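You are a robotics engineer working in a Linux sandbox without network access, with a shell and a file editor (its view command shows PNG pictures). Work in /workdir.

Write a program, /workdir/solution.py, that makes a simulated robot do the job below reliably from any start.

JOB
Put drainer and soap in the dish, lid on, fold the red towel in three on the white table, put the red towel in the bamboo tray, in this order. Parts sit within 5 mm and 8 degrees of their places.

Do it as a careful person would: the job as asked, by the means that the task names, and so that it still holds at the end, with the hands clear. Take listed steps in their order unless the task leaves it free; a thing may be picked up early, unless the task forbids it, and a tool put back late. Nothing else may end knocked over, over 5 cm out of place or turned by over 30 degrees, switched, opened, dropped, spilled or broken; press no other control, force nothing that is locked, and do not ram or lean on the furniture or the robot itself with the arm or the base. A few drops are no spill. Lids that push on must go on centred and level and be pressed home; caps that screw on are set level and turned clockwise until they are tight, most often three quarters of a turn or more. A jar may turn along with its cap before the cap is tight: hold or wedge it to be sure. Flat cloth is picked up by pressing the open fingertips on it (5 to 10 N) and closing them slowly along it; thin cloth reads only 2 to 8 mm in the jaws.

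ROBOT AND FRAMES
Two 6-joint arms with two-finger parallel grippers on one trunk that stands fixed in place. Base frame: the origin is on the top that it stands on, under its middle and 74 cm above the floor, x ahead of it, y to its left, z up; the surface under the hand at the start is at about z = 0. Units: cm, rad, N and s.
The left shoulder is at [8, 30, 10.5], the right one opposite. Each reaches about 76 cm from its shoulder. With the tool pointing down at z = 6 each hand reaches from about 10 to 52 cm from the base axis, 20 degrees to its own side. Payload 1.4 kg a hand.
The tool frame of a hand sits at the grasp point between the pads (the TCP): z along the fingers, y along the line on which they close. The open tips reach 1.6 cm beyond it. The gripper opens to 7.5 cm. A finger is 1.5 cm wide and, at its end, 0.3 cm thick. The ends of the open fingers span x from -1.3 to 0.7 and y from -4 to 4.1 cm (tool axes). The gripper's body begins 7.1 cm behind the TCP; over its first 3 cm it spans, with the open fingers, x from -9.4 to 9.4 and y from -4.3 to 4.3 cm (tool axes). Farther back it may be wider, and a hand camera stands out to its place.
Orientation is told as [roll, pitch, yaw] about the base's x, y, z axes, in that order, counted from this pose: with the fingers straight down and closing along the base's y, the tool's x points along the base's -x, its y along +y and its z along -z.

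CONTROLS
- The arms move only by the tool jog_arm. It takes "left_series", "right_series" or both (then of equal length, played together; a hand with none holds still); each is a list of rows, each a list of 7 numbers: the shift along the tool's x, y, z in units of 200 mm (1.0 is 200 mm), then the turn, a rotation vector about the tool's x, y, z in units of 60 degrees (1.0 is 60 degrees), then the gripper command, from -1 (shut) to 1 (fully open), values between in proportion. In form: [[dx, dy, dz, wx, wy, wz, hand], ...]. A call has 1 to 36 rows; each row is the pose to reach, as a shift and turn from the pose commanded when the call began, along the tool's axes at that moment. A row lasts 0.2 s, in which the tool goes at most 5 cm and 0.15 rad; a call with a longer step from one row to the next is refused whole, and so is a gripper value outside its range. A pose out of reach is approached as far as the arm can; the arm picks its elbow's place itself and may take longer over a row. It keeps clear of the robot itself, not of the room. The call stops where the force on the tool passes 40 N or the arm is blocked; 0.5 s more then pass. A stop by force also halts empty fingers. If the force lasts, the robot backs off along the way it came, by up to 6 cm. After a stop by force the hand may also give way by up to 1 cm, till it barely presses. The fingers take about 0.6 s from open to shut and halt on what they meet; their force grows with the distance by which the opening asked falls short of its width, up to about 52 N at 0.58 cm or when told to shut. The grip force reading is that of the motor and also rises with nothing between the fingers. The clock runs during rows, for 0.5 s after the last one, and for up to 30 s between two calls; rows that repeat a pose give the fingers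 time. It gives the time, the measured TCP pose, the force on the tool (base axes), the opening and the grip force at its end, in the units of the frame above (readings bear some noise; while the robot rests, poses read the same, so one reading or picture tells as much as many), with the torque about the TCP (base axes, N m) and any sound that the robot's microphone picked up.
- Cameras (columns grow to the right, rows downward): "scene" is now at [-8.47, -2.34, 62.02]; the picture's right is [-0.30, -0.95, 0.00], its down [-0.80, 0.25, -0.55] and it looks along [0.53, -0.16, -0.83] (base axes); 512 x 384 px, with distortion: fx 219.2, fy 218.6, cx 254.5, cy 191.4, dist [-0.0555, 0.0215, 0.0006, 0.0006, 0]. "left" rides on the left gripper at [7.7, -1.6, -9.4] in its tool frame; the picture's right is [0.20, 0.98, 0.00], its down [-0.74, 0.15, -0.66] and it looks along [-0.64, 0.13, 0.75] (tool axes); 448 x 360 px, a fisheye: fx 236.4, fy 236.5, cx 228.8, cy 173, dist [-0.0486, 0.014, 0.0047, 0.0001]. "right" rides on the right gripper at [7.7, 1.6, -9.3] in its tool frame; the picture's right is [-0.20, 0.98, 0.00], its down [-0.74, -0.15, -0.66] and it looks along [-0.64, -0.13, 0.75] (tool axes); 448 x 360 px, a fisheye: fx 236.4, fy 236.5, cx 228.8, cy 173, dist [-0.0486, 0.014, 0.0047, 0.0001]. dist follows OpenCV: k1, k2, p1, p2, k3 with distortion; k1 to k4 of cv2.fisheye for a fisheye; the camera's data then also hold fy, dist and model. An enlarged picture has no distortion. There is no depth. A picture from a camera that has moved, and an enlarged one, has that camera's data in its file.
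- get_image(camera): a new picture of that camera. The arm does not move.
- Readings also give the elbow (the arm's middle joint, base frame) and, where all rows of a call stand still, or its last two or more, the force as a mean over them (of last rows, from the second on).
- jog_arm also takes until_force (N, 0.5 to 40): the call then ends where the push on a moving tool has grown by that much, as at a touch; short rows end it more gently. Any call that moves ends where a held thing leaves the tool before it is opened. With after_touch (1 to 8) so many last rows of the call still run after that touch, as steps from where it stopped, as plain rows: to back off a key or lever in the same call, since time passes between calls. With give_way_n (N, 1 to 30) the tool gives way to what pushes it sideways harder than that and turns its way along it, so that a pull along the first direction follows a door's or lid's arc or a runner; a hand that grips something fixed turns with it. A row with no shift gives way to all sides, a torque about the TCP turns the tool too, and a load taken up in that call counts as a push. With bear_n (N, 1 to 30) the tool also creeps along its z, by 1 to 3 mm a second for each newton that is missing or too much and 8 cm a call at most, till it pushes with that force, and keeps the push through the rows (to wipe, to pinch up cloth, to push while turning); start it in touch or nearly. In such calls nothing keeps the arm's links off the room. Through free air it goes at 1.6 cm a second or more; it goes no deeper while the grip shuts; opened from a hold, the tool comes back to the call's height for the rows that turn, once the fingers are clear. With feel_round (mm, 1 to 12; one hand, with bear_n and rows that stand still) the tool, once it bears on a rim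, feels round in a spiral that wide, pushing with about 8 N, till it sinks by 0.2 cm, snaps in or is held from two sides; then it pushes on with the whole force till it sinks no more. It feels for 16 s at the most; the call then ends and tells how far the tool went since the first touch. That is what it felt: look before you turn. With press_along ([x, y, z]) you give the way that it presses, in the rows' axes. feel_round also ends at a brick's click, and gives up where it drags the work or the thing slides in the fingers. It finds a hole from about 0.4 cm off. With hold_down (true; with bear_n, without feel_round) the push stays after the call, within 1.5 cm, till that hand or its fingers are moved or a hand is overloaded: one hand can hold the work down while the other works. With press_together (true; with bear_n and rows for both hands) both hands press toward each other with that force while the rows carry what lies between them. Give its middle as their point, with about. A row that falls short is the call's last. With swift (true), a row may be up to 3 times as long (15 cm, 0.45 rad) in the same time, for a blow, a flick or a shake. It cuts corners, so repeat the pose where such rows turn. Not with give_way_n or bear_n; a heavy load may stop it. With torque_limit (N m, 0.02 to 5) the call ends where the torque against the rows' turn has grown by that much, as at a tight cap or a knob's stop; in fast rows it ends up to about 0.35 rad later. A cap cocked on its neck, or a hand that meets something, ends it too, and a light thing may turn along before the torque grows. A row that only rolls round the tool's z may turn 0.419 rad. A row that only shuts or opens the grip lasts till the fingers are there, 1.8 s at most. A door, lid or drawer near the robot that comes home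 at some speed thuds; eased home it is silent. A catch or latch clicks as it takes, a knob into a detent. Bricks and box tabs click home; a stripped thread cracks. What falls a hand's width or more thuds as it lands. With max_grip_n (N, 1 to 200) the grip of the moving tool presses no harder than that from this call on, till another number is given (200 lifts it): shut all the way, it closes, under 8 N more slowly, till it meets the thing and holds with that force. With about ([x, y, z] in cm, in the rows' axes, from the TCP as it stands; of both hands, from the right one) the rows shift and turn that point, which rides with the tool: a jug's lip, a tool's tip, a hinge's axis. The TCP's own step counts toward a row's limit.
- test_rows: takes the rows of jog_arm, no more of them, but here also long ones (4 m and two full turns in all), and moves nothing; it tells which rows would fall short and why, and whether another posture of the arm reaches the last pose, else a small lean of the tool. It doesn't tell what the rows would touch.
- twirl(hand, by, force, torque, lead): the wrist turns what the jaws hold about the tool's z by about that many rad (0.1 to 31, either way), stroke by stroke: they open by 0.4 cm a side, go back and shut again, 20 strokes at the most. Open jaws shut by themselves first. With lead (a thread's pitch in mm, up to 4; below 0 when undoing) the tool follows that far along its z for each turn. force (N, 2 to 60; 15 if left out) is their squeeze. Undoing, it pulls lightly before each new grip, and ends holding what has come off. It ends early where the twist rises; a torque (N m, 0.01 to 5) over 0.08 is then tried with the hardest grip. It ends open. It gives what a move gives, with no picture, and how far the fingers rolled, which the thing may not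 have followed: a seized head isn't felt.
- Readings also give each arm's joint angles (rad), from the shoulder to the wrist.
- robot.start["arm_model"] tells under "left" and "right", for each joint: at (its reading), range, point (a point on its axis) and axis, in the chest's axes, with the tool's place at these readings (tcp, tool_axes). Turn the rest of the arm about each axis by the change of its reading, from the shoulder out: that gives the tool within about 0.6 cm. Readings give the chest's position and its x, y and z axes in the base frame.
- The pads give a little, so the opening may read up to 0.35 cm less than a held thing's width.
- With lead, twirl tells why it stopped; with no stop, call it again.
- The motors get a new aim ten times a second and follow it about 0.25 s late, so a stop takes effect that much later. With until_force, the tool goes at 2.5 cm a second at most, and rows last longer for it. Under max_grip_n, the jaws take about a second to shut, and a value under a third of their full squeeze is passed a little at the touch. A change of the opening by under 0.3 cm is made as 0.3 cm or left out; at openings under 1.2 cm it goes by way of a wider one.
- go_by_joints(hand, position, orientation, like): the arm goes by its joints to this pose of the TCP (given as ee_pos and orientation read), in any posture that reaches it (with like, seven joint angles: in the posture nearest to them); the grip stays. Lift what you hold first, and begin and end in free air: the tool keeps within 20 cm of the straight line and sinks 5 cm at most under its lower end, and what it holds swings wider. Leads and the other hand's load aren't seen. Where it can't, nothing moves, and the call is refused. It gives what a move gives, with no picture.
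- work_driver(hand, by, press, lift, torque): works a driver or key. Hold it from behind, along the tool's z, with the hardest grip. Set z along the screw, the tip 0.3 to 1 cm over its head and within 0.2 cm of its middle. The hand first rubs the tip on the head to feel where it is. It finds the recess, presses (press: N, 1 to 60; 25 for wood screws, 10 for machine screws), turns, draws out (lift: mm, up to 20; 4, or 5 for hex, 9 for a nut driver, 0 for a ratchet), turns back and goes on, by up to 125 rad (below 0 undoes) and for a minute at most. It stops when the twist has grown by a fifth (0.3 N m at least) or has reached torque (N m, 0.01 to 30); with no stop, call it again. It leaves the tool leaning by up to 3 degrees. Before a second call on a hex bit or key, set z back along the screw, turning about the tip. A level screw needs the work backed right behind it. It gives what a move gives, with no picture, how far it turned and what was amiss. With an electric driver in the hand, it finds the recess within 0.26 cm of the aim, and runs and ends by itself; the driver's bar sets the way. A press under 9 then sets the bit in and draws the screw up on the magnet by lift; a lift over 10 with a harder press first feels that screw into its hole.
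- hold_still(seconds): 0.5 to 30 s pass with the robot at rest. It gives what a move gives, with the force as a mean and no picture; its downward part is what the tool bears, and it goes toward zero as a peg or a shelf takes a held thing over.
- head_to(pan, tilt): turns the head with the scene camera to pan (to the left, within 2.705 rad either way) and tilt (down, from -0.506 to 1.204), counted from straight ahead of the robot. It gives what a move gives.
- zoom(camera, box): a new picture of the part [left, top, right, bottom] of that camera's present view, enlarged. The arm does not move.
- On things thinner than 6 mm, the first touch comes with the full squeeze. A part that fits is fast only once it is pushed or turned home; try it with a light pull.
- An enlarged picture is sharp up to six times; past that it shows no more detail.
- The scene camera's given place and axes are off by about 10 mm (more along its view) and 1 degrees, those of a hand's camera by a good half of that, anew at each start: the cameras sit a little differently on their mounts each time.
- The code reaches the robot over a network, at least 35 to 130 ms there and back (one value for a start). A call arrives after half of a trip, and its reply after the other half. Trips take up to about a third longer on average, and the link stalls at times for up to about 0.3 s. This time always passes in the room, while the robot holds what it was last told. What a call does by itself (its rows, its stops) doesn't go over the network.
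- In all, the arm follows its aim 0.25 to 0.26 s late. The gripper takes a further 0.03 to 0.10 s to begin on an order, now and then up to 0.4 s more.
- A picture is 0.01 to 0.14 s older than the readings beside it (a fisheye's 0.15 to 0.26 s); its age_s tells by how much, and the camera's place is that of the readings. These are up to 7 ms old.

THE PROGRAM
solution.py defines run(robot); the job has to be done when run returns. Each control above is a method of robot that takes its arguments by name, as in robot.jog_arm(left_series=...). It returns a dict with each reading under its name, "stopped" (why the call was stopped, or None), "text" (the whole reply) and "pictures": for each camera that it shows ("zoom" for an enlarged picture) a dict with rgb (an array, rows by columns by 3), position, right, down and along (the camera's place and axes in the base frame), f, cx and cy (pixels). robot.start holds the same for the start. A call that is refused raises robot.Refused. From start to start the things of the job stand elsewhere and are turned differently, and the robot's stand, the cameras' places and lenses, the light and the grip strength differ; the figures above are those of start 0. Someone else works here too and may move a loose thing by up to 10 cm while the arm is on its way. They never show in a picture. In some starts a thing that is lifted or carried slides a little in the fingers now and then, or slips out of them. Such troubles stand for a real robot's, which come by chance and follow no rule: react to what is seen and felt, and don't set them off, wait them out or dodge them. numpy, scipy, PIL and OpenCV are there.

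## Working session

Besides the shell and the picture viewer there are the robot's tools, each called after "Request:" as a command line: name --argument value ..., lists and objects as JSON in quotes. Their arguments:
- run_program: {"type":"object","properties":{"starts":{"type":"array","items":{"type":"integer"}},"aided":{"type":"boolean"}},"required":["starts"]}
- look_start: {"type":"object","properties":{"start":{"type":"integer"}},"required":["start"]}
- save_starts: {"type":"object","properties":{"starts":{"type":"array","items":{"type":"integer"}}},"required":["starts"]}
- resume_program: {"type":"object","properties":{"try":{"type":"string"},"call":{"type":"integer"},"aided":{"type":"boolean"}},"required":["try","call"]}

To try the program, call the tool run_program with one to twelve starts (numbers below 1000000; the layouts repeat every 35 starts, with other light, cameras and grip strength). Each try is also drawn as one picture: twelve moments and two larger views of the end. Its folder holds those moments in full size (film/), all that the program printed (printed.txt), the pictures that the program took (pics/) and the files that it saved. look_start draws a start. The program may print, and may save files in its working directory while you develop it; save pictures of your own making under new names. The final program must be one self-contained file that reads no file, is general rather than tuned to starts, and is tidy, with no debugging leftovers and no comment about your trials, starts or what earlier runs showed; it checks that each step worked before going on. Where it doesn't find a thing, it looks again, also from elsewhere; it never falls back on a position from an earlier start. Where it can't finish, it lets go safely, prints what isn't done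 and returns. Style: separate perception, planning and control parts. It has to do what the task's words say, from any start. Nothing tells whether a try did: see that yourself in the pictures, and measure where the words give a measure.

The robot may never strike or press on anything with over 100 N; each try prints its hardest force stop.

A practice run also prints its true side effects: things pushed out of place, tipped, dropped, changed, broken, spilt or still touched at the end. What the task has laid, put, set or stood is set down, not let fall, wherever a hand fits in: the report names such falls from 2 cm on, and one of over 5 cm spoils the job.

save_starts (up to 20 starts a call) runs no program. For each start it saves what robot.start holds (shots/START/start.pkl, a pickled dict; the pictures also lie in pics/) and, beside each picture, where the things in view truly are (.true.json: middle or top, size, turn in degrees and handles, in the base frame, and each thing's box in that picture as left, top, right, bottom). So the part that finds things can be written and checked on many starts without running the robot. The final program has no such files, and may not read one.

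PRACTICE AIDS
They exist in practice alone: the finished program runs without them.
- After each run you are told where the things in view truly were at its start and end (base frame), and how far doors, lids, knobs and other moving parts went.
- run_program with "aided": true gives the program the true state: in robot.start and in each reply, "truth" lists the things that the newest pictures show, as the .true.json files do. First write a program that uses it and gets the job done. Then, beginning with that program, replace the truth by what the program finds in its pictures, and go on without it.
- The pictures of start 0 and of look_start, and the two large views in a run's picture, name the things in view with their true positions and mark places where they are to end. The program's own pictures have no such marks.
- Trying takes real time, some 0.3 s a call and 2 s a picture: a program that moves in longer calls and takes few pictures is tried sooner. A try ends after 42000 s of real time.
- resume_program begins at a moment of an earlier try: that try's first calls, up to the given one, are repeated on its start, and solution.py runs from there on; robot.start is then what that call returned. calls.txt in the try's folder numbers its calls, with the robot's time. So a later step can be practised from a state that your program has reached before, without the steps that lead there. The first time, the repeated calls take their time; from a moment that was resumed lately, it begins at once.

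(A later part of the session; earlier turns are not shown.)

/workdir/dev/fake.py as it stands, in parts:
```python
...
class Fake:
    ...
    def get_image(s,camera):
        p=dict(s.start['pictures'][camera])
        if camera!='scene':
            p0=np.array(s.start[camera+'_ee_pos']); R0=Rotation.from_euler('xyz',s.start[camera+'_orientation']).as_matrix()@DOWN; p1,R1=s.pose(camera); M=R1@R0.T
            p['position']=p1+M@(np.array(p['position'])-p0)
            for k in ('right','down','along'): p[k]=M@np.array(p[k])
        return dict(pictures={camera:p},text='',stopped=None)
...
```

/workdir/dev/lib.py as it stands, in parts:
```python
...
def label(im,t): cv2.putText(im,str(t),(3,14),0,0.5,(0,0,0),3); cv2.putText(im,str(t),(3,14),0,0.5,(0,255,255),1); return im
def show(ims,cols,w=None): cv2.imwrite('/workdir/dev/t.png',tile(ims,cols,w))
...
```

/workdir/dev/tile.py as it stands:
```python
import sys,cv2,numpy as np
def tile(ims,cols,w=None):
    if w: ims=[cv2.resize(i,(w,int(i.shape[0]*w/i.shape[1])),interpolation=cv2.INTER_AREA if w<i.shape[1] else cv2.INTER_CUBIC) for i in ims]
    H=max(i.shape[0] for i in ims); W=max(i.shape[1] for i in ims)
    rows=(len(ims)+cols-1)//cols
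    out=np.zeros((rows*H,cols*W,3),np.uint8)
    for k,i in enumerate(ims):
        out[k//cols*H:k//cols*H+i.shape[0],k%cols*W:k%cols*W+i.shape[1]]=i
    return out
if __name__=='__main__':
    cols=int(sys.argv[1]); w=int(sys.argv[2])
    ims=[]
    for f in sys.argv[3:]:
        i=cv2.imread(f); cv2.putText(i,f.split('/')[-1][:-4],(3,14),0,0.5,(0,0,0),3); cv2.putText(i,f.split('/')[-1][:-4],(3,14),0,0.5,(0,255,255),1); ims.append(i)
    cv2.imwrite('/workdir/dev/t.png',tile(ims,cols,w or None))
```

View /workdir/dev/t.png

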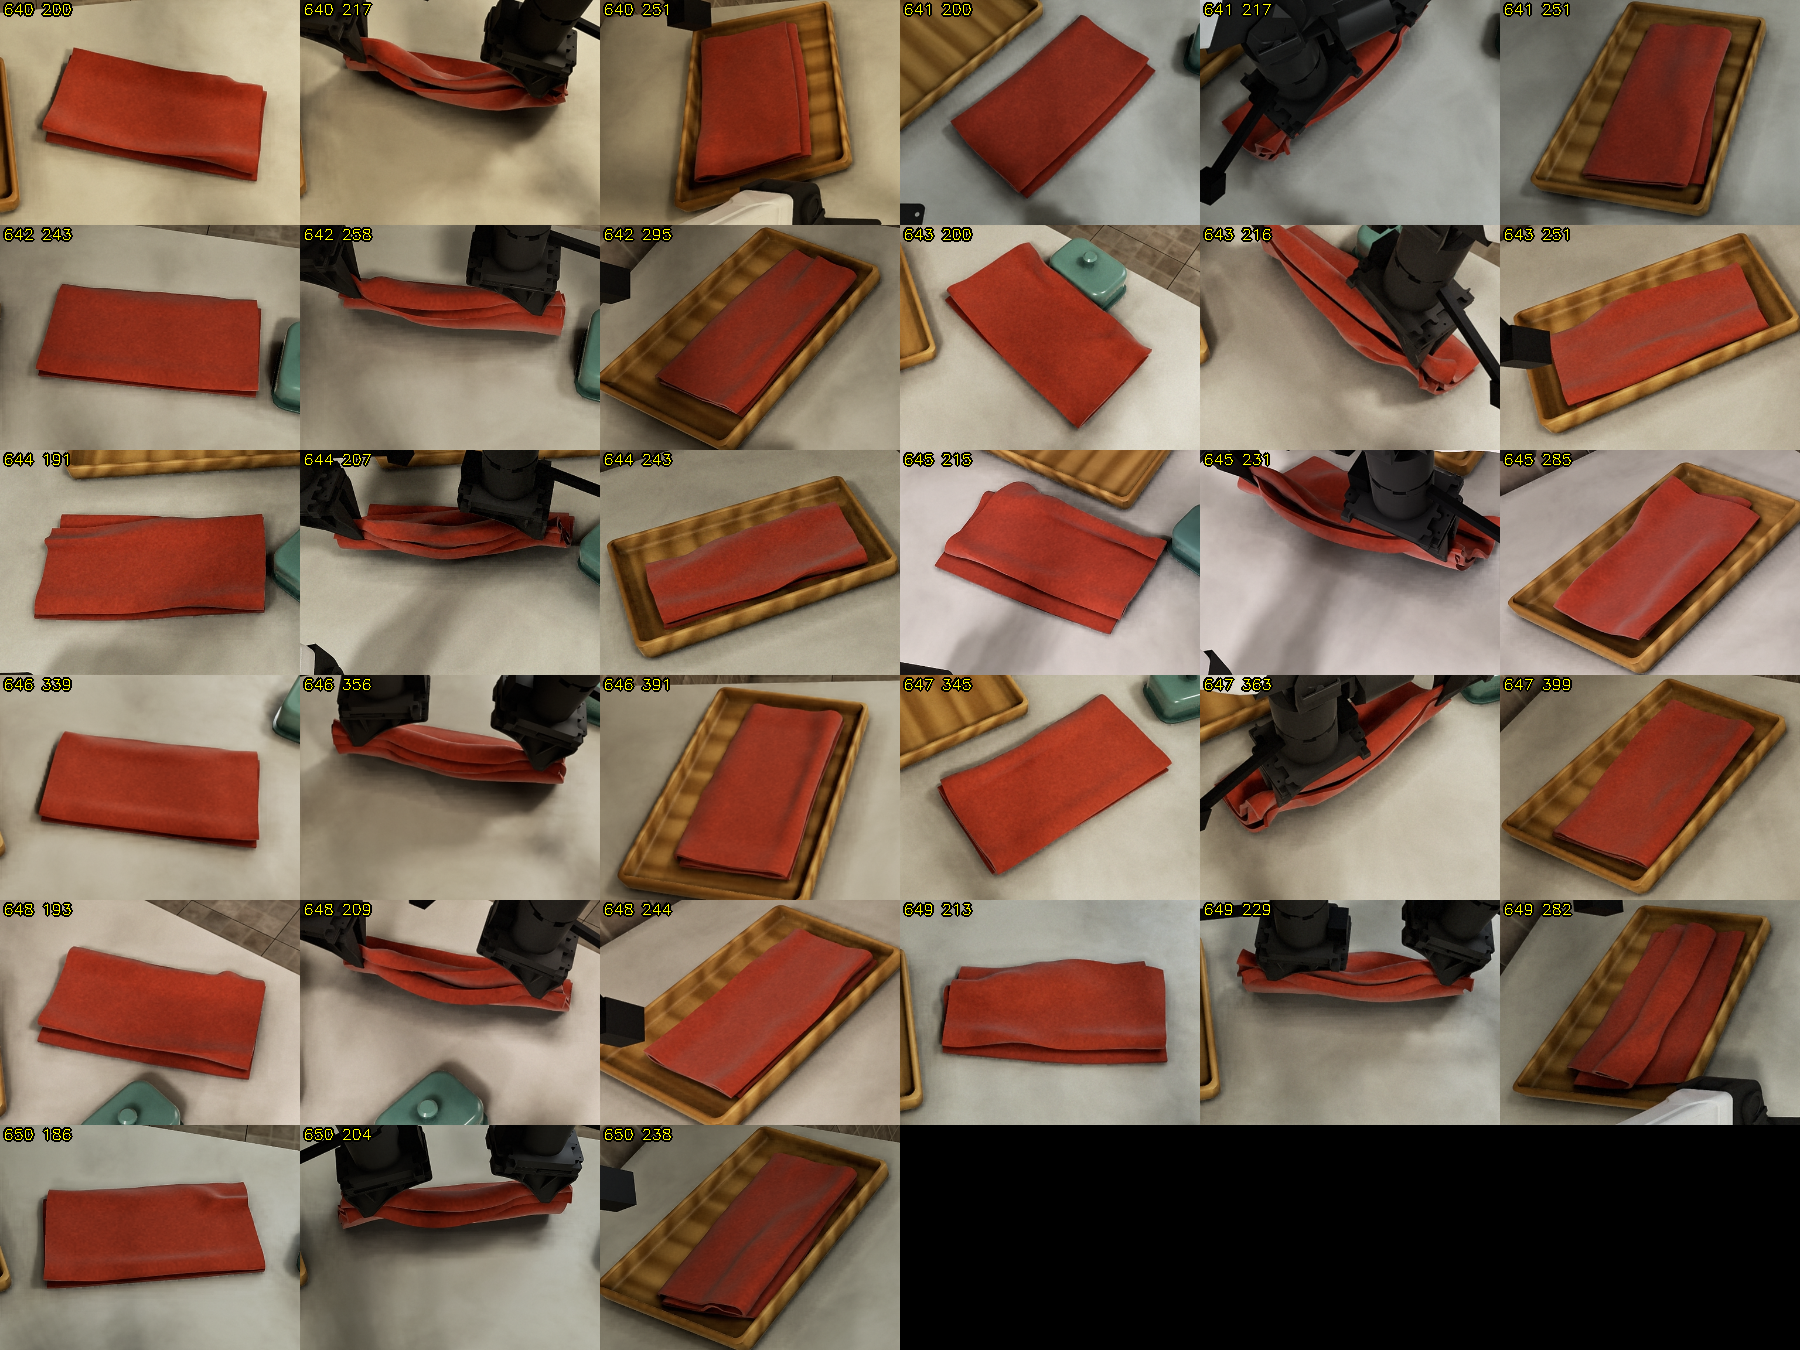

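```bash
cd /workdir/dev; cat > t122.py <<'E'
# t122.py RUNDIR first last kinds cols
from lib import *
d,a,b,kinds,cols=sys.argv[1],int(sys.argv[2]),int(sys.argv[3]),sys.argv[4],int(sys.argv[5])
F=[f for f in sorted(glob.glob(f'/workdir/runs/{d}/pics/*.png')) if a<=int(os.path.basename(f)[:3])<=b and f.split('_')[-1][0] in kinds]
w=1800//cols
show([label(cv2.resize(cv2.imread(f),(w,w*3//4)),os.path.basename(f)[:5]) for f in F],cols)
E
python3 t122.py 092_start649 212 290 lrz 4; cp t.png ta.png; python3 t122.py 092_start647 10 175 r 6; cp t.png tb.png; python3 t122.py 092_start646 40 175 r 6; cp t.png tc.png
```

```text
(no output)
```

View /workdir/dev/ta.png

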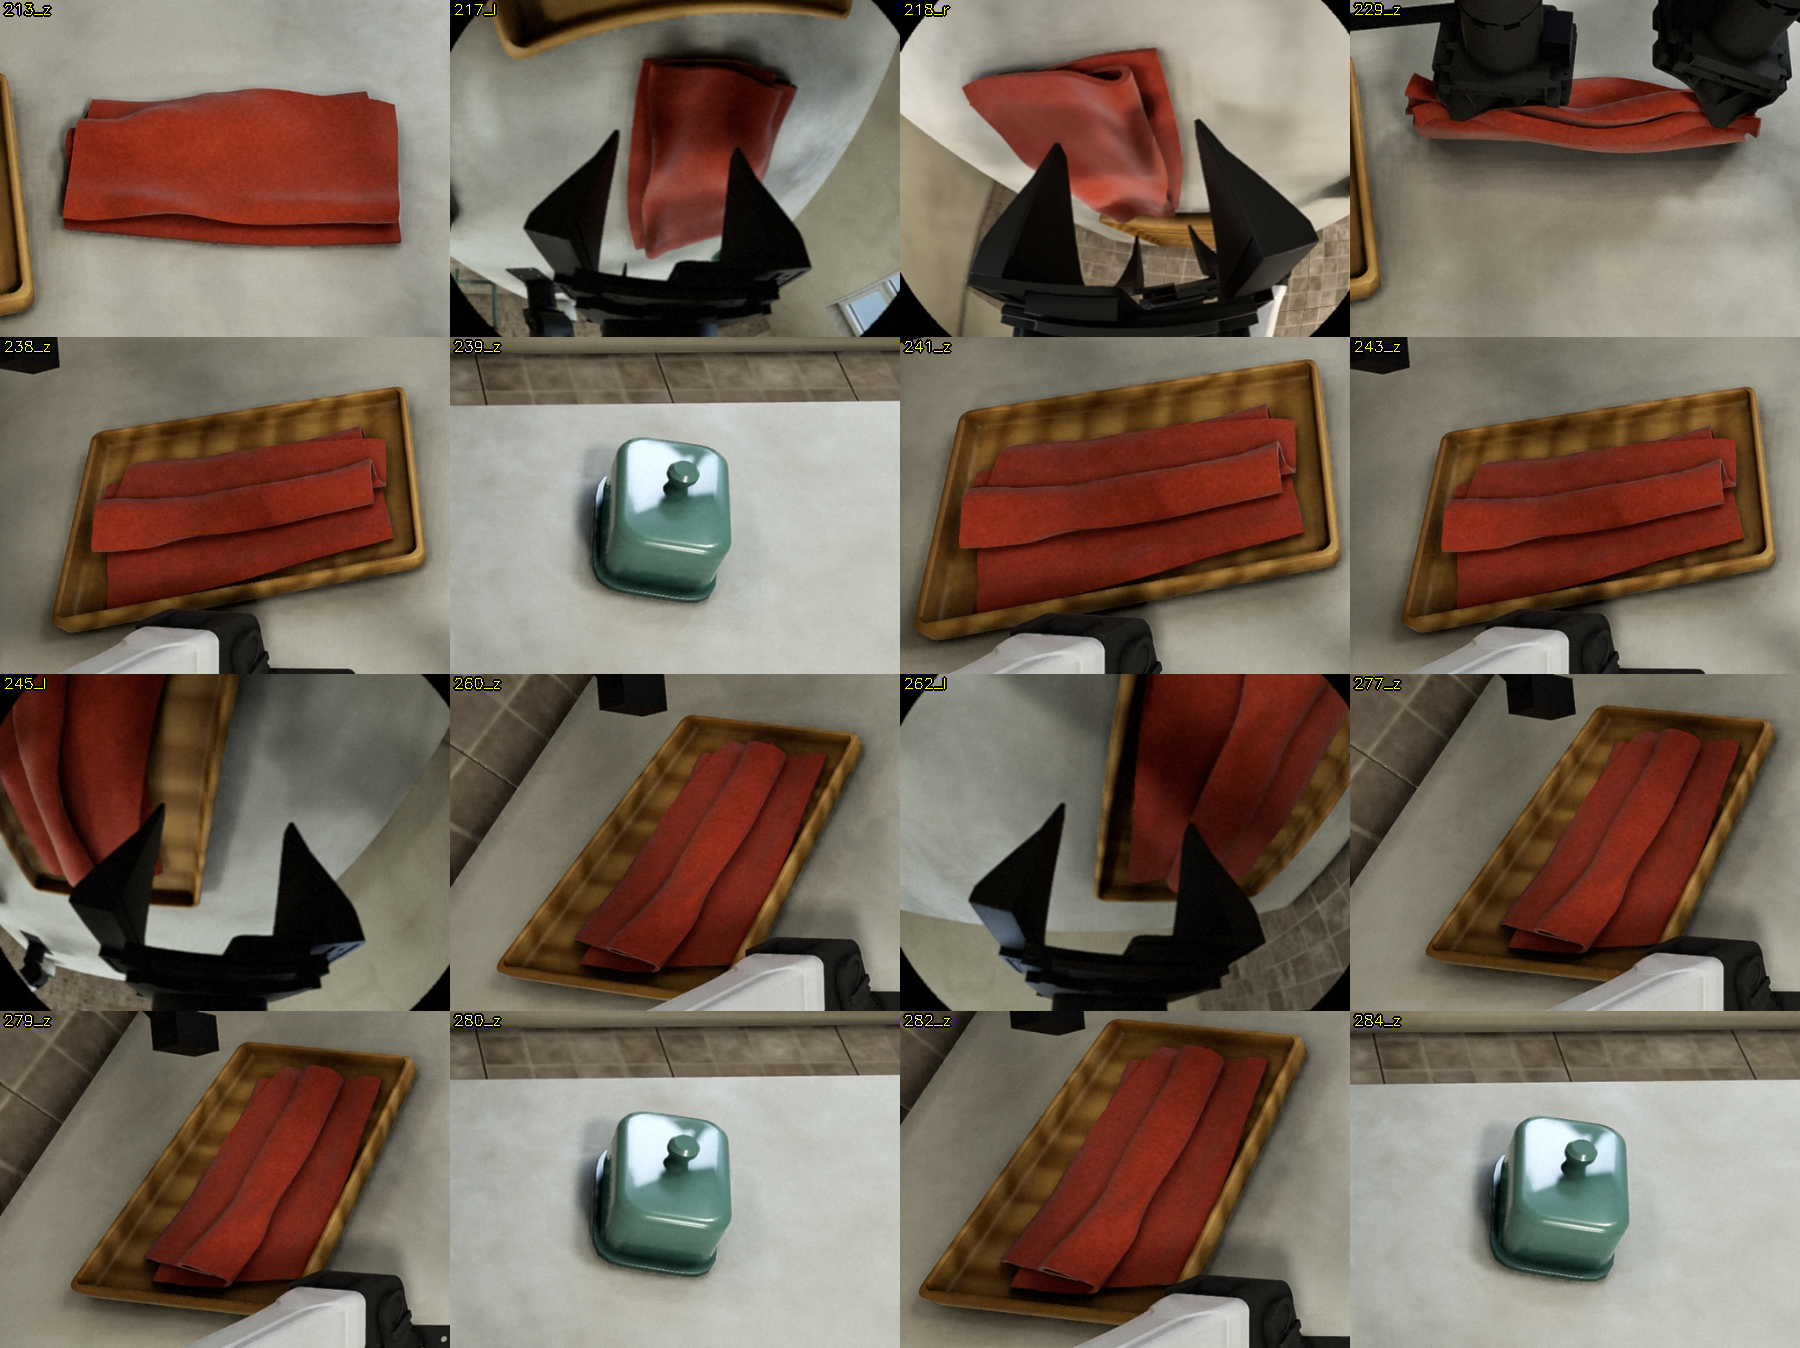

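View /workdir/dev/tb.png

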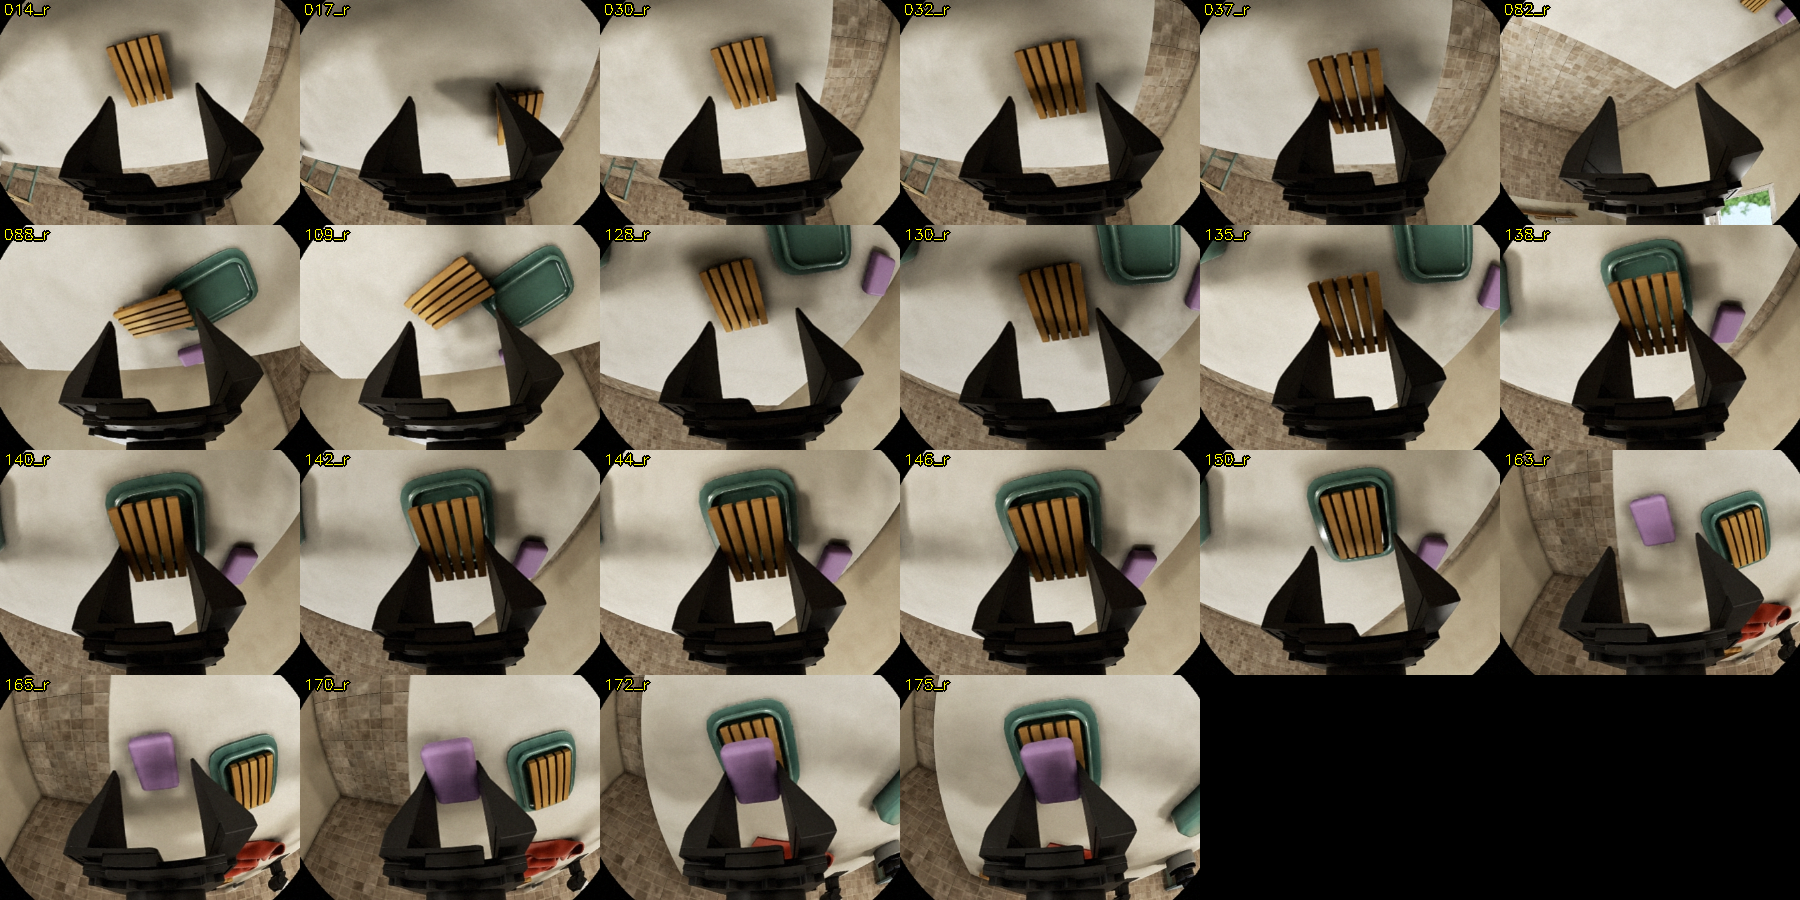

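View /workdir/dev/tc.png

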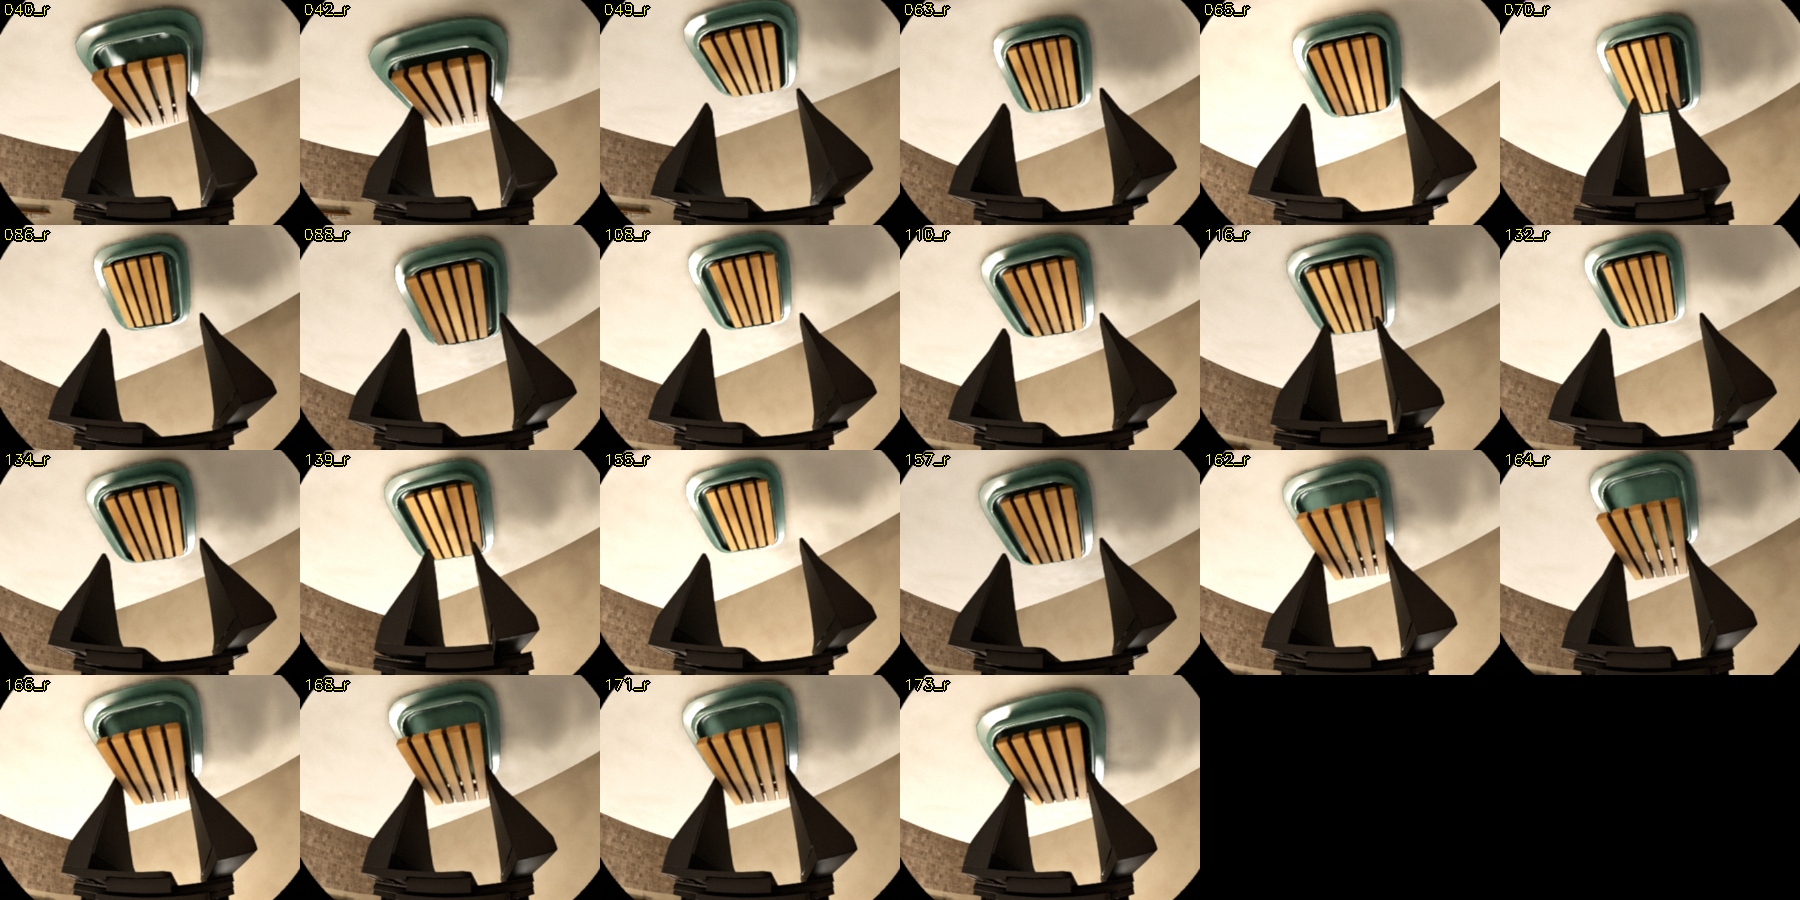

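```bash
cd /workdir/dev; cat src/62_job_towel.py | grep -v "^\s*note(" | sed -n 1,420p
```

```text
# ======================================================================================================================
# The job: the towel
# ======================================================================================================================

class Sliding:
    """Slides the tray about by its rim, and back to where it stood."""

    def __init__(self, workplace):
        self.place, self.arms, self.eyes, self.scene = workplace, workplace.arms, workplace.eyes, workplace.scene
        self.home = None

    def slide(self, hand, grip, poses):
        if self.home is None:
            self.home = berth_of(poses[0])
        try:
            self.grip_and_pull(hand, grip, poses)
        except Failed:
            self.scene.failed_grips.append(grip[0])
            raise

    def grip_and_pull(self, hand, grip, poses):
        self.place.travel(hand, reaching(hand, raised(compose(poses[0], grip), HOVER + 1), 0.3), OPEN)
        offset = find_rim(self.eyes.look(hand), poses[0], tip_of(grip))
        position, rot = compose(poses[0], grip)
        for height in (2.2, 0.0):
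            self.arms.settle({hand: (position + offset + height * UP, rot, RIM_OPENING)}, shift=0.8)
        self.arms.set_jaws([hand], 0.0, max_grip_n=200)
        try:
            self.pull(hand, offset, poses)
        finally:
            self.arms.go({hand: self.arms.pose(hand)})
            self.arms.set_jaws([hand], RIM_OPENING)
            self.arms.go({hand: within_reach(hand, raised(self.arms.pose(hand), HOVER + 1))}, shift=1.5)

    def pull(self, hand, offset, poses):
        """Takes the tray along these poses, the held side just off the table; the readings are off by `offset`."""
        grip = compose(inverted((poses[0][0] + offset, poses[0][1])), self.arms.pose(hand))
        if abs(self.arms.width(hand) - RIM_WIDTH) > 0.5:
            raise Failed("the fingers did not close on the tray's rim")
        path = [compose((pose[0] + offset + 0.5 * UP, pose[1]), grip) for pose in poses]
        played = self.arms.track({hand: [within_reach(hand, pose) for pose in path]}, shift=2.0, turn=0.07, ease=True)
        self.scene.poses[TRAY] = poses[-1]
        if not played:
            raise Failed("the tray has slipped or caught")
        self.arms.insist(hand, within_reach(hand, raised(path[-1], -0.3)))
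        self.arms.settle({hand: raised(path[-1], -0.5)})

    def astray(self):
        """How far the tray is from where it stood; a turn counts as much as it shifts the tray's ends."""
        if self.home is None:
            return 0.0
        change = way_to(self.scene, self.home)
        return max(distance(change, (0, 0)), abs(change[2]) * TRAY.half[0])

    def put_back(self):
        for good_enough in (1.5, 2.0, 2.5, 3.0, 3.5, 3.5, np.inf):
            self.place.survey((TRAY,))
            slide = self.astray() > good_enough and slide_to(self.scene, self.home)
            if not slide:
                break
            with suppress(Failed):
                self.slide(*slide)
        if self.astray() > 4.0:
            raise Failed("the tray does not stand where it stood")


class Folding:
    """Spreads the towel, folds it in three and lays it in the tray."""

    def __init__(self, workplace, sliding):
        self.place, self.arms, self.eyes, self.scene = workplace, workplace.arms, workplace.eyes, workplace.scene
        self.sliding = sliding
        self.hold, self.yaw = None, 0.0  # how the hands hold the towel, and abreast of which heading
        self.dropped = []  # where they last let go of it
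        self.folded = None  # once it is folded: the heading toward its lowest edge
        self.head = None  # where the head's camera saw it from
        self.floors = dict.fromkeys(HANDS, 0.0)  # at what height, by the readings, the fingers last met the table
        self.doubted = False  # whether a hand's camera has just failed to find it

    def run(self):
        """Looks at the towel and does whatever it needs next, until it lies folded in the tray."""
        setbacks = 0
        for _ in range(40):
            try:
                towel = self.look()
                if self.stowed(towel):
                    return
                self.advance(towel, setbacks)
                setbacks = 0
            except Failed as reason:
                setbacks += 1
                self.let_go()
        raise Failed("the towel does not lie folded in the tray")

    def stowed(self, towel):
        return self.folded is not None and towel.outside(self.scene.poses[TRAY]) < 0.15 and towel.is_stack(leeway=1.5)

    def advance(self, towel, setbacks):
        """Does the next step. After several setbacks in a row, it turns to other ways than the best one."""
        on_table = towel.outside(self.scene.poses[TRAY]) > 0.9
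        if self.folded is not None and towel.is_stack() and on_table and setbacks < 5:
            return self.stow(towel)
        slide = on_table and setbacks < 2 and plan_clearing(self.scene)
        if slide:
            return self.sliding.slide(*slide)
        moves, self.folded = list(itertools.islice(self.options(towel), max(setbacks % 5, 1))), None
        if not moves:
            raise Failed("the towel's corners are out of reach")
        return self.fold(moves[-1]) if moves[-1].stroke is FOLD else self.spread(moves[-1])

    def options(self, towel):
        """Ways to go on, the best first. A towel that has been lifted before is least tangled where it hung lowest."""
        loose = [corner for corner in towel.corners if distance_from(self.dropped, corner.tip) > 12]
        yield from plan_folds(towel, self.scene)
        yield from plan_spreads(towel.likely_edges(loose), self.scene)
        yield from plan_spreads(towel.straight_sides(self.dropped), self.scene, slack=2.0)
        yield from plan_tugs(loose, self.scene)
        yield from plan_spreads(towel.open_edges(), self.scene)
        yield from plan_tugs(towel.corners, self.scene)

    def look(self):
        self.scene.poses = {shape: self.scene.poses[shape] for shape in (TRAY, LID)}
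        self.place.survey((), (TRAY, LID))
        self.scene.poses[DISH] = standing(self.scene.poses[LID][0], yaw_of(self.scene.poses[LID]))
        if len(self.scene.cloth) < 10:
            raise Failed("the towel is nowhere to be seen")
        middle = (self.scene.cloth.min(0) + self.scene.cloth.max(0)) / 2
        view = self.eyes.enlarge("scene", self.eyes.look("scene"), middle + (self.scene.cloth - middle) * 1.35)
        towel, self.head = Towel(view, middle), view.position
        keep_towel(view, towel)
        return towel

    def spread(self, move):
        self.take(move)
        self.stroke(move.site, move.stroke)
        self.release(0.0)

    def lower_edge(self, site, reach):
        marks = at_height(at_site(site, *every((-reach - 5, reach + 5), (-reach - 14, reach + 14)).T), 0.0)
        return lower_edge(self.eyes.enlarge("scene", self.eyes.look("scene"), marks), site, reach)

    def fold(self, move):
        """Lets the hanging towel's lower edge settle on the table, then lays the rest to and fro over it."""
        self.take(move)
        edge = self.touch_down(move.site)
        self.stroke(edge, FIRST_LAYER, ZIGZAG)
        settled = self.lower_edge(edge, 3.0)
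        self.stroke(edge if settled is None else settled, ZIGZAG)
        self.folded = self.yaw + np.pi
        self.release(0.5)

    def touch_down(self, site):
        """Gives the site where the lower edge lands. Tries again if it lies crooked, or badly for the next step."""
        aim = site
        for tries_left in (3, 2, 1, 0):
            self.stroke(aim, TOUCH_DOWN, FIRST_LAYER + ZIGZAG)
            edge = self.lower_edge(aim, 7.0)
            if edge is not None:
                planned, actual = cost_after_fold(self.scene, np.array([site, edge]), 0.5)
                if actual < planned + 3 or tries_left < 2:
                    return edge
                aim = aim + 0.6 * (site - edge)
        raise Failed("the towel's lower edge does not lie straight")

    def stow(self, towel):
        """Lays the folded towel in the tray or, if that is out of reach, fetches it."""
        middle, along, _, width = towel.box()
        across = self.folded + wrap(along + np.pi / 2 - self.folded, np.pi)
        move, slide = plan_stow(np.array([*middle, across, width - 0.5]), self.scene)
        if slide:
            return self.sliding.slide(*slide)
        self.take(move)
        self.hold.half = -distance(*(tip_of(self.arms.pose(hand)) for hand in HANDS)) / 2
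        self.stroke(move.site, LAY_IN)
        self.release(0.5, 6.0)

    def take(self, move):
        """Pinches the cloth up with each hand; a hand that comes up empty, or misses a layer, tries again."""
        pinches = {hand: replace(pinch, floor=self.floors[hand]) for hand, pinch in move.pinches.items()}
        for hand, pinch in pinches.items():
            self.place.travel(hand, inverse(hand, *hover_pose(hand, pinch, CLOTH_HOVER)), OPEN)
        self.hold, self.yaw, hands = move.hold, move.yaw, list(pinches)
        for tries_left in range(4 if move.stroke is LAY_IN else 2, -1, -1):
            pinches.update(self.pinch_up({hand: pinches[hand] for hand in hands}))
            hands = [hand for hand, pinch in pinches.items()
                     if self.arms.width(hand) < (pinch.nip if tries_left else AT_EDGE).thickness]
            if not hands and tries_left and move.stroke is LAY_IN:
                hands = self.layers_missed(pinches)
            if not hands:
                self.doubted = False
                return
        raise Failed("the fingers get no hold of the towel")

    def pinch_up(self, pinches):
        """Aims, presses, shuts and lifts; gives the pinches as they were aimed."""
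        self.hover(pinches)
        pinches = {hand: self.aimed(hand, pinch) for hand, pinch in pinches.items()}
        self.hover(pinches)
        self.press(pinches)
        self.arms.set_jaws(pinches, 0.0)
        self.hold_at(pinches, 1.0, LIFTED)
        keep_hands(self.eyes, pinches, 'lifted')
        return pinches

    def hover(self, pinches):
        self.arms.settle({hand: looking_pose(hand, pinch) for hand, pinch in pinches.items()})

    def hold_at(self, pinches, *heights):
        self.arms.follow({hand: [holding_pose(hand, pinch, height) for height in heights]
                          for hand, pinch in pinches.items()}, shift=2.5)
        for hand in pinches:
            self.arms.check_aim(hand)

    def layers_missed(self, pinches):
        """Looks under the folded towel's lifted edge. Gives the hands that have left a layer lying; these let go."""
        self.hold_at({hand: pinch.upright() for hand, pinch in pinches.items()}, CLOTH_HOVER)
        tips = {hand: tip_of(self.arms.pose(hand)) for hand in pinches}
        marks = [at_height(square_grid(tip[:2], 8, 8), 0.0) for tip in tips.values()]
        view = self.eyes.enlarge("scene", self.eyes.look("scene"), marks)
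        keep_under(view, tips, pinches)
        missed = {hand: pinch for hand, pinch in pinches.items() if left_lying(view, tips[hand], pinch.outward)}
        if missed:
            self.hold_at(pinches, LAID)
            self.arms.set_jaws(missed, AT_STACK.opening)
            self.hold_at(missed, LIFTED + 1)
        return list(missed)

    def aimed(self, hand, pinch):
        """The pinch, moved to where the hand's own camera shows its place on the cloth.

        The outer finger may hide an edge; the hand then looks again from farther out.
        """
        tip, score = self.sighted(hand, pinch)
        if score < 0.65 and not pinch.corner.juts:
            self.hover({hand: pinch.shifted(2.5 * direction(pinch.outward))})
            tip, score = self.sighted(hand, pinch)
        doubtful, sure = (0.45, 0.75) if pinch.corner.juts else (0.35, 0.35)
        if score < doubtful and not self.doubted:
            self.doubted = True
            raise Failed("the towel is not where it was seen")
        return pinch if score < sure else pinch.shifted(tip - pinch.corner.tip)

    def sighted(self, hand, pinch):
        """Where the hand's camera shows the pinch's corner or point of an edge, and how clearly (0 to 1)."""
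        view, corner, inward = self.eyes.look(hand), pinch.corner, pinch.outward + np.pi
        view = replace(view, position=view.position - pinch.floor * UP)
        if corner.juts:
            tip, _, score = find_corner(view, corner.tip, corner.inward, reach=3.0 + pinch.nip.rise / 3)
            tip = seen_twice(tip, view.position, corner.tip, self.head, pinch.nip.rise)
        else:
            guess = clear_of_ends(view, corner.tip, inward) if pinch.nip is AT_STACK else corner.tip
            tip, score = find_edge(view, guess, inward)
        return tip, score

    def press(self, pinches):
        """Sets the open fingers on the cloth; at a stack, the outer one slides under its edge before they press."""
        paths = {}
        for hand, pinch in pinches.items():
            above = self.arms.overshoot(hand, hover_pose(hand, pinch, pinch.nip.height + 1.2))
            touching = within_reach(hand, raised(above, -1.2))
            force = 4.0 if pinch.nip.slide else pinch.nip.press
            paths[hand] = [above, above, touching, pressing(hand, touching, force)]
        self.arms.follow(paths, shift=1.1, max_grip_n=200)
        self.floors.update({hand: np.clip(finger_height(self.arms.pose(hand), pinch) - 0.1, 0.0, 2.0)
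                            for hand, pinch in pinches.items() if pinch.nip is AT_EDGE})
        goals = {hand: slid_under(hand, pinch, self.arms.pose(hand))
                 for hand, pinch in pinches.items() if pinch.nip.slide}
        if goals:
            self.arms.settle(goals, shift=0.8)
            for hand, goal in goals.items():
                self.arms.coax(hand, goal, -direction(pinches[hand].outward))
            self.arms.go({hand: pressing(hand, self.arms.aim[hand], pinches[hand].nip.press) for hand in goals})

    def stroke(self, site, legs, later=()):
        """Plays the legs of a stroke at a site, in postures from which the later ones can follow."""
        paths = plan_stroke(self.hold, self.arms.aim, self.yaw, site, [*legs, *later], rigid_things(self.scene))
        if paths is None:
            raise Failed("the arms cannot lay the towel there")
        self.yaw = site[2]
        for leg in paths[:len(legs)]:
            played = self.arms.track(leg, shift=4.0, ease=True)
            keep_scene(self.eyes, site, 'leg')
            if not played or min(map(self.arms.width, leg)) < AT_EDGE.thickness:
                raise Failed("the towel has slipped or caught")

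    def release(self, ahead, opening=5.0):
        """Opens the fingers while moving on by this share of the opening, so that none drags the cloth; lifts them."""
        hands, self.hold = list(self.hold.grips), None
        if any(self.arms.opening[hand] == 0 and self.arms.width(hand) > AT_EDGE.thickness for hand in hands):
            self.dropped = [tip_of(self.arms.pose(hand)) for hand in hands]
        ways = {hand: withdrawal(hand, self.arms.aim[hand], self.yaw, ahead * opening, rigid_things(self.scene))
                for hand in hands}
        self.arms.follow({hand: [(*pose, opening) for pose in way] for hand, way in ways.items()})
        keep_hands(self.eyes, hands, 'released')

    def let_go(self):
        """After a mishap: lays down whatever the fingers still hold, as flat as it will go."""
        if self.hold is None:
            return
        if self.hold.half < 0:
            self.hold, self.yaw = self.hold.turned_round(), wrap(self.yaw + np.pi)
        for rank in RANKS:
            tips = np.array([tip_of(self.arms.pose(hand)) for hand in self.hold.grips])
            if tips[:, 2].max() < 8:
                break
            slack = replace(self.hold, half=0.4 * distance(tips[0], tips[-1]), hanging=LOOSE, landing=LOOSE)
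            site = spread_sites(self.scene)[rank]
            for leg in plan_stroke(slack, self.arms.aim, self.yaw, site, SPREAD, rigid_things(self.scene)) or ():
                self.yaw = site[2]
                if not self.arms.follow(leg, shift=4.0, ease=True):
                    break
        self.release(0.0)
```

```bash
cd /workdir/dev; sed -n 180,215p ../runs/092_start649/calls.txt | tr '\n' ';'; echo; cat rel.sh; cat exp/e21.py | head -60; cat mk.sh
```

```text
180 216.4 s jog_arm;181 217.4 s jog_arm;182 218.1 s jog_arm;183 219.1 s jog_arm;184 220.2 s jog_arm;185 223.7 s jog_arm;186 223.8 s get_image;187 223.9 s zoom;188 224.0 s zoom;189 224.2 s get_image;190 224.3 s zoom;191 229.9 s jog_arm;192 232.9 s jog_arm;193 233.9 s jog_arm;194 233.9 s get_image;195 234.0 s get_image;196 234.8 s jog_arm;197 237.2 s jog_arm;198 239.5 s jog_arm;199 240.3 s jog_arm;200 241.0 s jog_arm;201 243.2 s jog_arm;202 244.5 s jog_arm;203 245.5 s jog_arm;204 245.5 s get_image;205 245.6 s zoom;206 251.6 s jog_arm;207 254.2 s jog_arm;208 256.5 s jog_arm;209 258.9 s jog_arm;210 262.7 s jog_arm;211 266.2 s jog_arm;212 266.3 s get_image;213 266.4 s zoom;214 266.6 s zoom;215 266.7 s get_image;
#!/bin/bash
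cd /workdir/dev; bash mk.sh e21; printf 'STEPS = """%s"""\n' "$1" >> ../solution.py
VARIANT = 'base'
@guarded
def run(robot):
    A = Arms(robot); A.opening = {h: 0.0 for h in HANDS}; E = Eyes(A)
    tips = {h: tip_of(A.pose(h)) for h in HANDS}; yaw = site_between(tips['left'], tips['right'])[2] + np.pi; out = at_height(direction(yaw), 0.0); R = turn_about(2, -yaw)
    whole = E.look('scene'); lines = []
    def shots(tag, pics=True):
        P = np.array([t * [1, 1, 0] + a * out + [0, 0, z] for t in tips.values() for a in (-15, 10) for z in (0, 8)])
        keep_hands(E, ['right'], tag)
        C = np.array(SPY.truth('towel')['own_corners'])
        if not hasattr(shots, 'k'): shots.k = {h: np.linalg.norm(C - tips[h], axis=1).argmin() for h in HANDS}
        print(tag, *[_fmt(np.round(R @ (C[shots.k[h]] - tips[h] * [1, 1, 0]), 1)) + ' %.1f' % distance(C[shots.k[h]], C[3 - shots.k[h]]) for h in HANDS])
    def move(by, opening=None, **kw): A.go({h: (*within_reach(h, (A.aim[h][0] + by[0] * out + by[1] * UP, A.aim[h][1])), A.opening[h] if opening is None else opening) for h in HANDS}, **kw)
    class Free:
        def clearance(s, hand, poses, *a, **k): return np.ones(3)
    def release(ahead=0.5, opening=6.0, hands=HANDS):
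        ways = {h: withdrawal(h, A.aim[h], yaw, ahead * opening, Free()) for h in hands}
        A.follow({h: [(*p, opening) for p in w[:6]] for h, w in ways.items()}); shots('open')
        A.follow({h: [(*p, opening) for p in w[6:]] for h, w in ways.items()}); shots('away')
    shots('held')
    exec(STEPS)
#!/bin/bash
cd /workdir; cat dev/src/*.py dev/spy.py $(for x in "$@"; do echo dev/exp/$x.py; done) > solution.py && python3 -m py_compile solution.py
grep -ohE "^(def|class) \w+" dev/src/*.py | cut -d' ' -f2 | sort | uniq -d | sed 's/^/DUPLICATE /'
```

```bash
cd /workdir/dev
cat > /workdir/solution.py <<'E'
def run(robot):
    for c in ("left","right","scene"): robot.get_image(camera=c)
E
grep -n "LAY_IN\|AT_STACK =" src/54_plan_towel.py | head; sed -n '/^def withdrawal/,/^def /p' src/54_plan_towel.py; sed -n '/def is_stack/,/^$/p;/def box/,/^$/p' src/45_towel.py; sed -n '/^class Nip/,/^class Pinch/p' src/54_plan_towel.py; grep -n "^ZIGZAG\|^FIRST_LAYER\|^TOUCH_DOWN" -B2 -A2 src/54_plan_towel.py
```

```text
36:AT_STACK = Nip(opening=7.0, beyond=1.3, lean=0.27, rise=3.6, slide=4.0, press=8.0, thickness=0.6)
46:LAY_IN = [[(3, 20)], [(-7, 12)], [(-2.5, 9.3), (2.5, 7)]]
def withdrawal(hand, pose, yaw, onward, obstacles):
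    """A hand's way out of the cloth.

    It goes onward while the fingers open, the lower one keeping its height, then back and up, as steeply as it takes to
    keep clear of things.
    """
    def way_back(rise):
        return [within_reach(hand, (position + step + by * unit(rise * UP - rot[:, 2]), rot)) for by in (2.4, 4.8, 7)]

    def room(way):
        return np.minimum(obstacles.clearance(hand, map(np.array, zip(*way)), 0.0, room=0.0), 2.0).sum()

    position, rot = pose
    step = onward * rot[:, 1] * np.sign(rot[:2, 1] @ direction(yaw))
    step[2] = hinge(-step[2])
    opening = [within_reach(hand, (position + share * step, rot)) for share in (0.1, 0.45, 0.8, 1, 1, 1)]
    return opening + max(map(way_back, (0.3, 0.8, 2.0, 20.0)), key=room)


def ranked_pinches(hand, corner, side, nip, obstacles, askew=np.zeros(1), later=lambda grips: 0.0):
    def box(self):
        """The least rectangle round the towel: its middle, the heading of its length, its length and its width."""
        middle, size, degrees = cv2.minAreaRect(self.outline.astype(np.float32))
        return np.array(middle), np.radians(degrees) + (size[0] < size[1]) * np.pi / 2, max(size), min(size)

    def is_stack(self, leeway=1.0):
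        _, _, length, width = self.box()
        flaws = (length - WIDTH - 1) / 3.5, (width - LENGTH / 3 - 2) / 3.5, (1 - self.area / (length * width)) / 0.17
        return np.abs(flaws).max() < leeway

class Nip:
    """A way of pinching an edge of the cloth, `inset` from its corner, which may stand up by as much as `rise`.

    The outer finger leans down and lands `beyond` the edge; the hand moves inward by `slide`, presses and shuts. The
    jaws then read at least `thickness`.
    """
    opening: float = 4.8
    beyond: float = 1.0
    lean: float = 0.09
    inset: float = 0.0
    rise: float = 0.0
    slide: float = 0.0
    press: float = 10.0
    thickness: float = 0.15

    @property
    def depth(self):
        return self.opening / 2 * np.cos(self.lean) - self.beyond

    @property
    def height(self):
        return self.opening / 2 * np.sin(self.lean)


AT_CORNER = Nip(beyond=1.1, inset=2.0, rise=4.0)
AT_EDGE = Nip(inset=1.6)
AT_STACK = Nip(opening=7.0, beyond=1.3, lean=0.27, rise=3.6, slide=4.0, press=8.0, thickness=0.6)
SPREAD_HALF, FOLD_HALF = WIDTH / 2 - AT_CORNER.inset + 1.1, WIDTH / 2 - AT_EDGE.inset - 0.2
CARRY_HALF = -11.5
LAID, LIFTED, CLOTH_HOVER = 2.3, 4.0, 6.5

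SPREAD = [[(-6, 38)], [(3, 47.5)], [(-2, 42.5), (-13, 36.5), (-26, 23), (-23, 5)]]
TOUCH_DOWN = [[(-4.5, 46.5)], [(-1.5, 43), (9, 40.2), (15, 36)]]
FIRST_LAYER = [[(14.3, 30.4)]]
ZIGZAG = [[(10.3, 28.7), (-3.7, 14.7)], [(2.0, 13.9), (6.3, 12.0), (9.5, 8.8), (11.8, 3.1)]]
FOLD = TOUCH_DOWN + FIRST_LAYER + ZIGZAG
LAY_IN = [[(3, 20)], [(-7, 12)], [(-2.5, 9.3), (2.5, 7)]]
TUG = [[(-8, 38)], [(4, 51)], [(-1, 45), (-26, 15), (-27, 5)]]
SPREAD_ENDS = [SPREAD[1][0], *SPREAD[2][-2:]]

FLIPS, TILTS = np.array([-np.pi / 2, np.pi / 2]), np.arange(-0.7, 0.71, 0.1)
SITES = every(range(10, 62, 2), range(-30, 42, 2), np.radians(range(-70, 71, 10)))
RANKS = [0, 3, 10, 30, 60]  # which of the sites, sorted by cost, are worked out in full
SWINGS = every(np.arange(-2.04, 2.1, 0.12), np.arange(-0.9, 0.91, 0.15), np.arange(-0.8, 0.81, 0.2))
SWUNG = turn_about(2, SWINGS[:, 2]) @ turn_about(0, SWINGS[:, 1]) @ turn_about(1, SWINGS[:, 0])
FEW_SWINGS = np.all(np.abs(wrap(SWINGS, np.array([0.36, 0.3, 0.4]))) < 0.01, 1) & (np.abs(SWINGS[:, 1:]).max(1) < 0.7)
# The cost of swinging the tool about the held edge, about the line of travel and about the vertical.
LOOSE, HANGING = np.array([0.01, 0.1, 0.1]), np.array([0.01, 0.6, 0.3])
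LANDING, REACHING = np.array([3.0, 5.0, 5.0]), np.array([0.6, 5.0, 5.0])


@dataclass
class Pinch:
40-
41-SPREAD = [[(-6, 38)], [(3, 47.5)], [(-2, 42.5), (-13, 36.5), (-26, 23), (-23, 5)]]
42:TOUCH_DOWN = [[(-4.5, 46.5)], [(-1.5, 43), (9, 40.2), (15, 36)]]
43:FIRST_LAYER = [[(14.3, 30.4)]]
44:ZIGZAG = [[(10.3, 28.7), (-3.7, 14.7)], [(2.0, 13.9), (6.3, 12.0), (9.5, 8.8), (11.8, 3.1)]]
45-FOLD = TOUCH_DOWN + FIRST_LAYER + ZIGZAG
46-LAY_IN = [[(3, 20)], [(-7, 12)], [(-2.5, 9.3), (2.5, 7)]]
```

Request:
resume_program --try "092_start649" --call 208

```text
start 649: the program ran to its end; ended at 257 s after 3 calls; force stops 0; side effects: welcome towel is still touched; picture: runs/093_start649/film.png
truly, at the start (base frame, cm): teal soap dish middle [51.2, -31.8, 0.7], turned -11.0 degrees; slatted soap drainer middle [56.8, -16.9, 0.7], turned -13.0 degrees; purple soap bar middle [47.9, -8.7, 1.0], turned 28.0 degrees; teal china lid middle [23.1, -9.0, 3.2], turned 31.0 degrees; red towel middle [32.6, 6.8, 2.0], its own corners [[42.2, 16.8, 0.3], [27.6, 11.5, 0.3], [21.4, 7.6, 3.1], [41.1, -3.2, 0.3]], 27% lying open; white table top [29.0, 11.7, 0.0], turned 92.0 degrees; bamboo tray inside top [29.4, 52.0, 0.6], turned 85.0 degrees; bamboo tray middle [29.4, 52.0, 1.4], turned 85.0 degrees; succulent middle [3.3, -50.3, 5.3], turned 92.0 degrees
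truly, at the end (base frame, cm): teal soap dish middle [51.2, -31.8, 0.7], turned -11.0 degrees; teal china lid middle [51.4, -31.9, 3.7], turned -11.0 degrees; red towel middle [29.1, 35.9, 4.4], its own corners [[36.9, 21.3, 1.7], [33.4, 50.3, 0.9], [21.9, 48.2, 7.5], [28.8, 20.6, 6.3]], 24% lying open; white table top [29.0, 11.7, 0.0], turned 92.0 degrees; bamboo tray inside top [28.8, 35.1, 0.6], turned 13.0 degrees; bamboo tray middle [28.8, 35.1, 1.4], turned 13.0 degrees; lint roller middle [-3.0, 66.6, 2.6], turned 96.0 degrees
```

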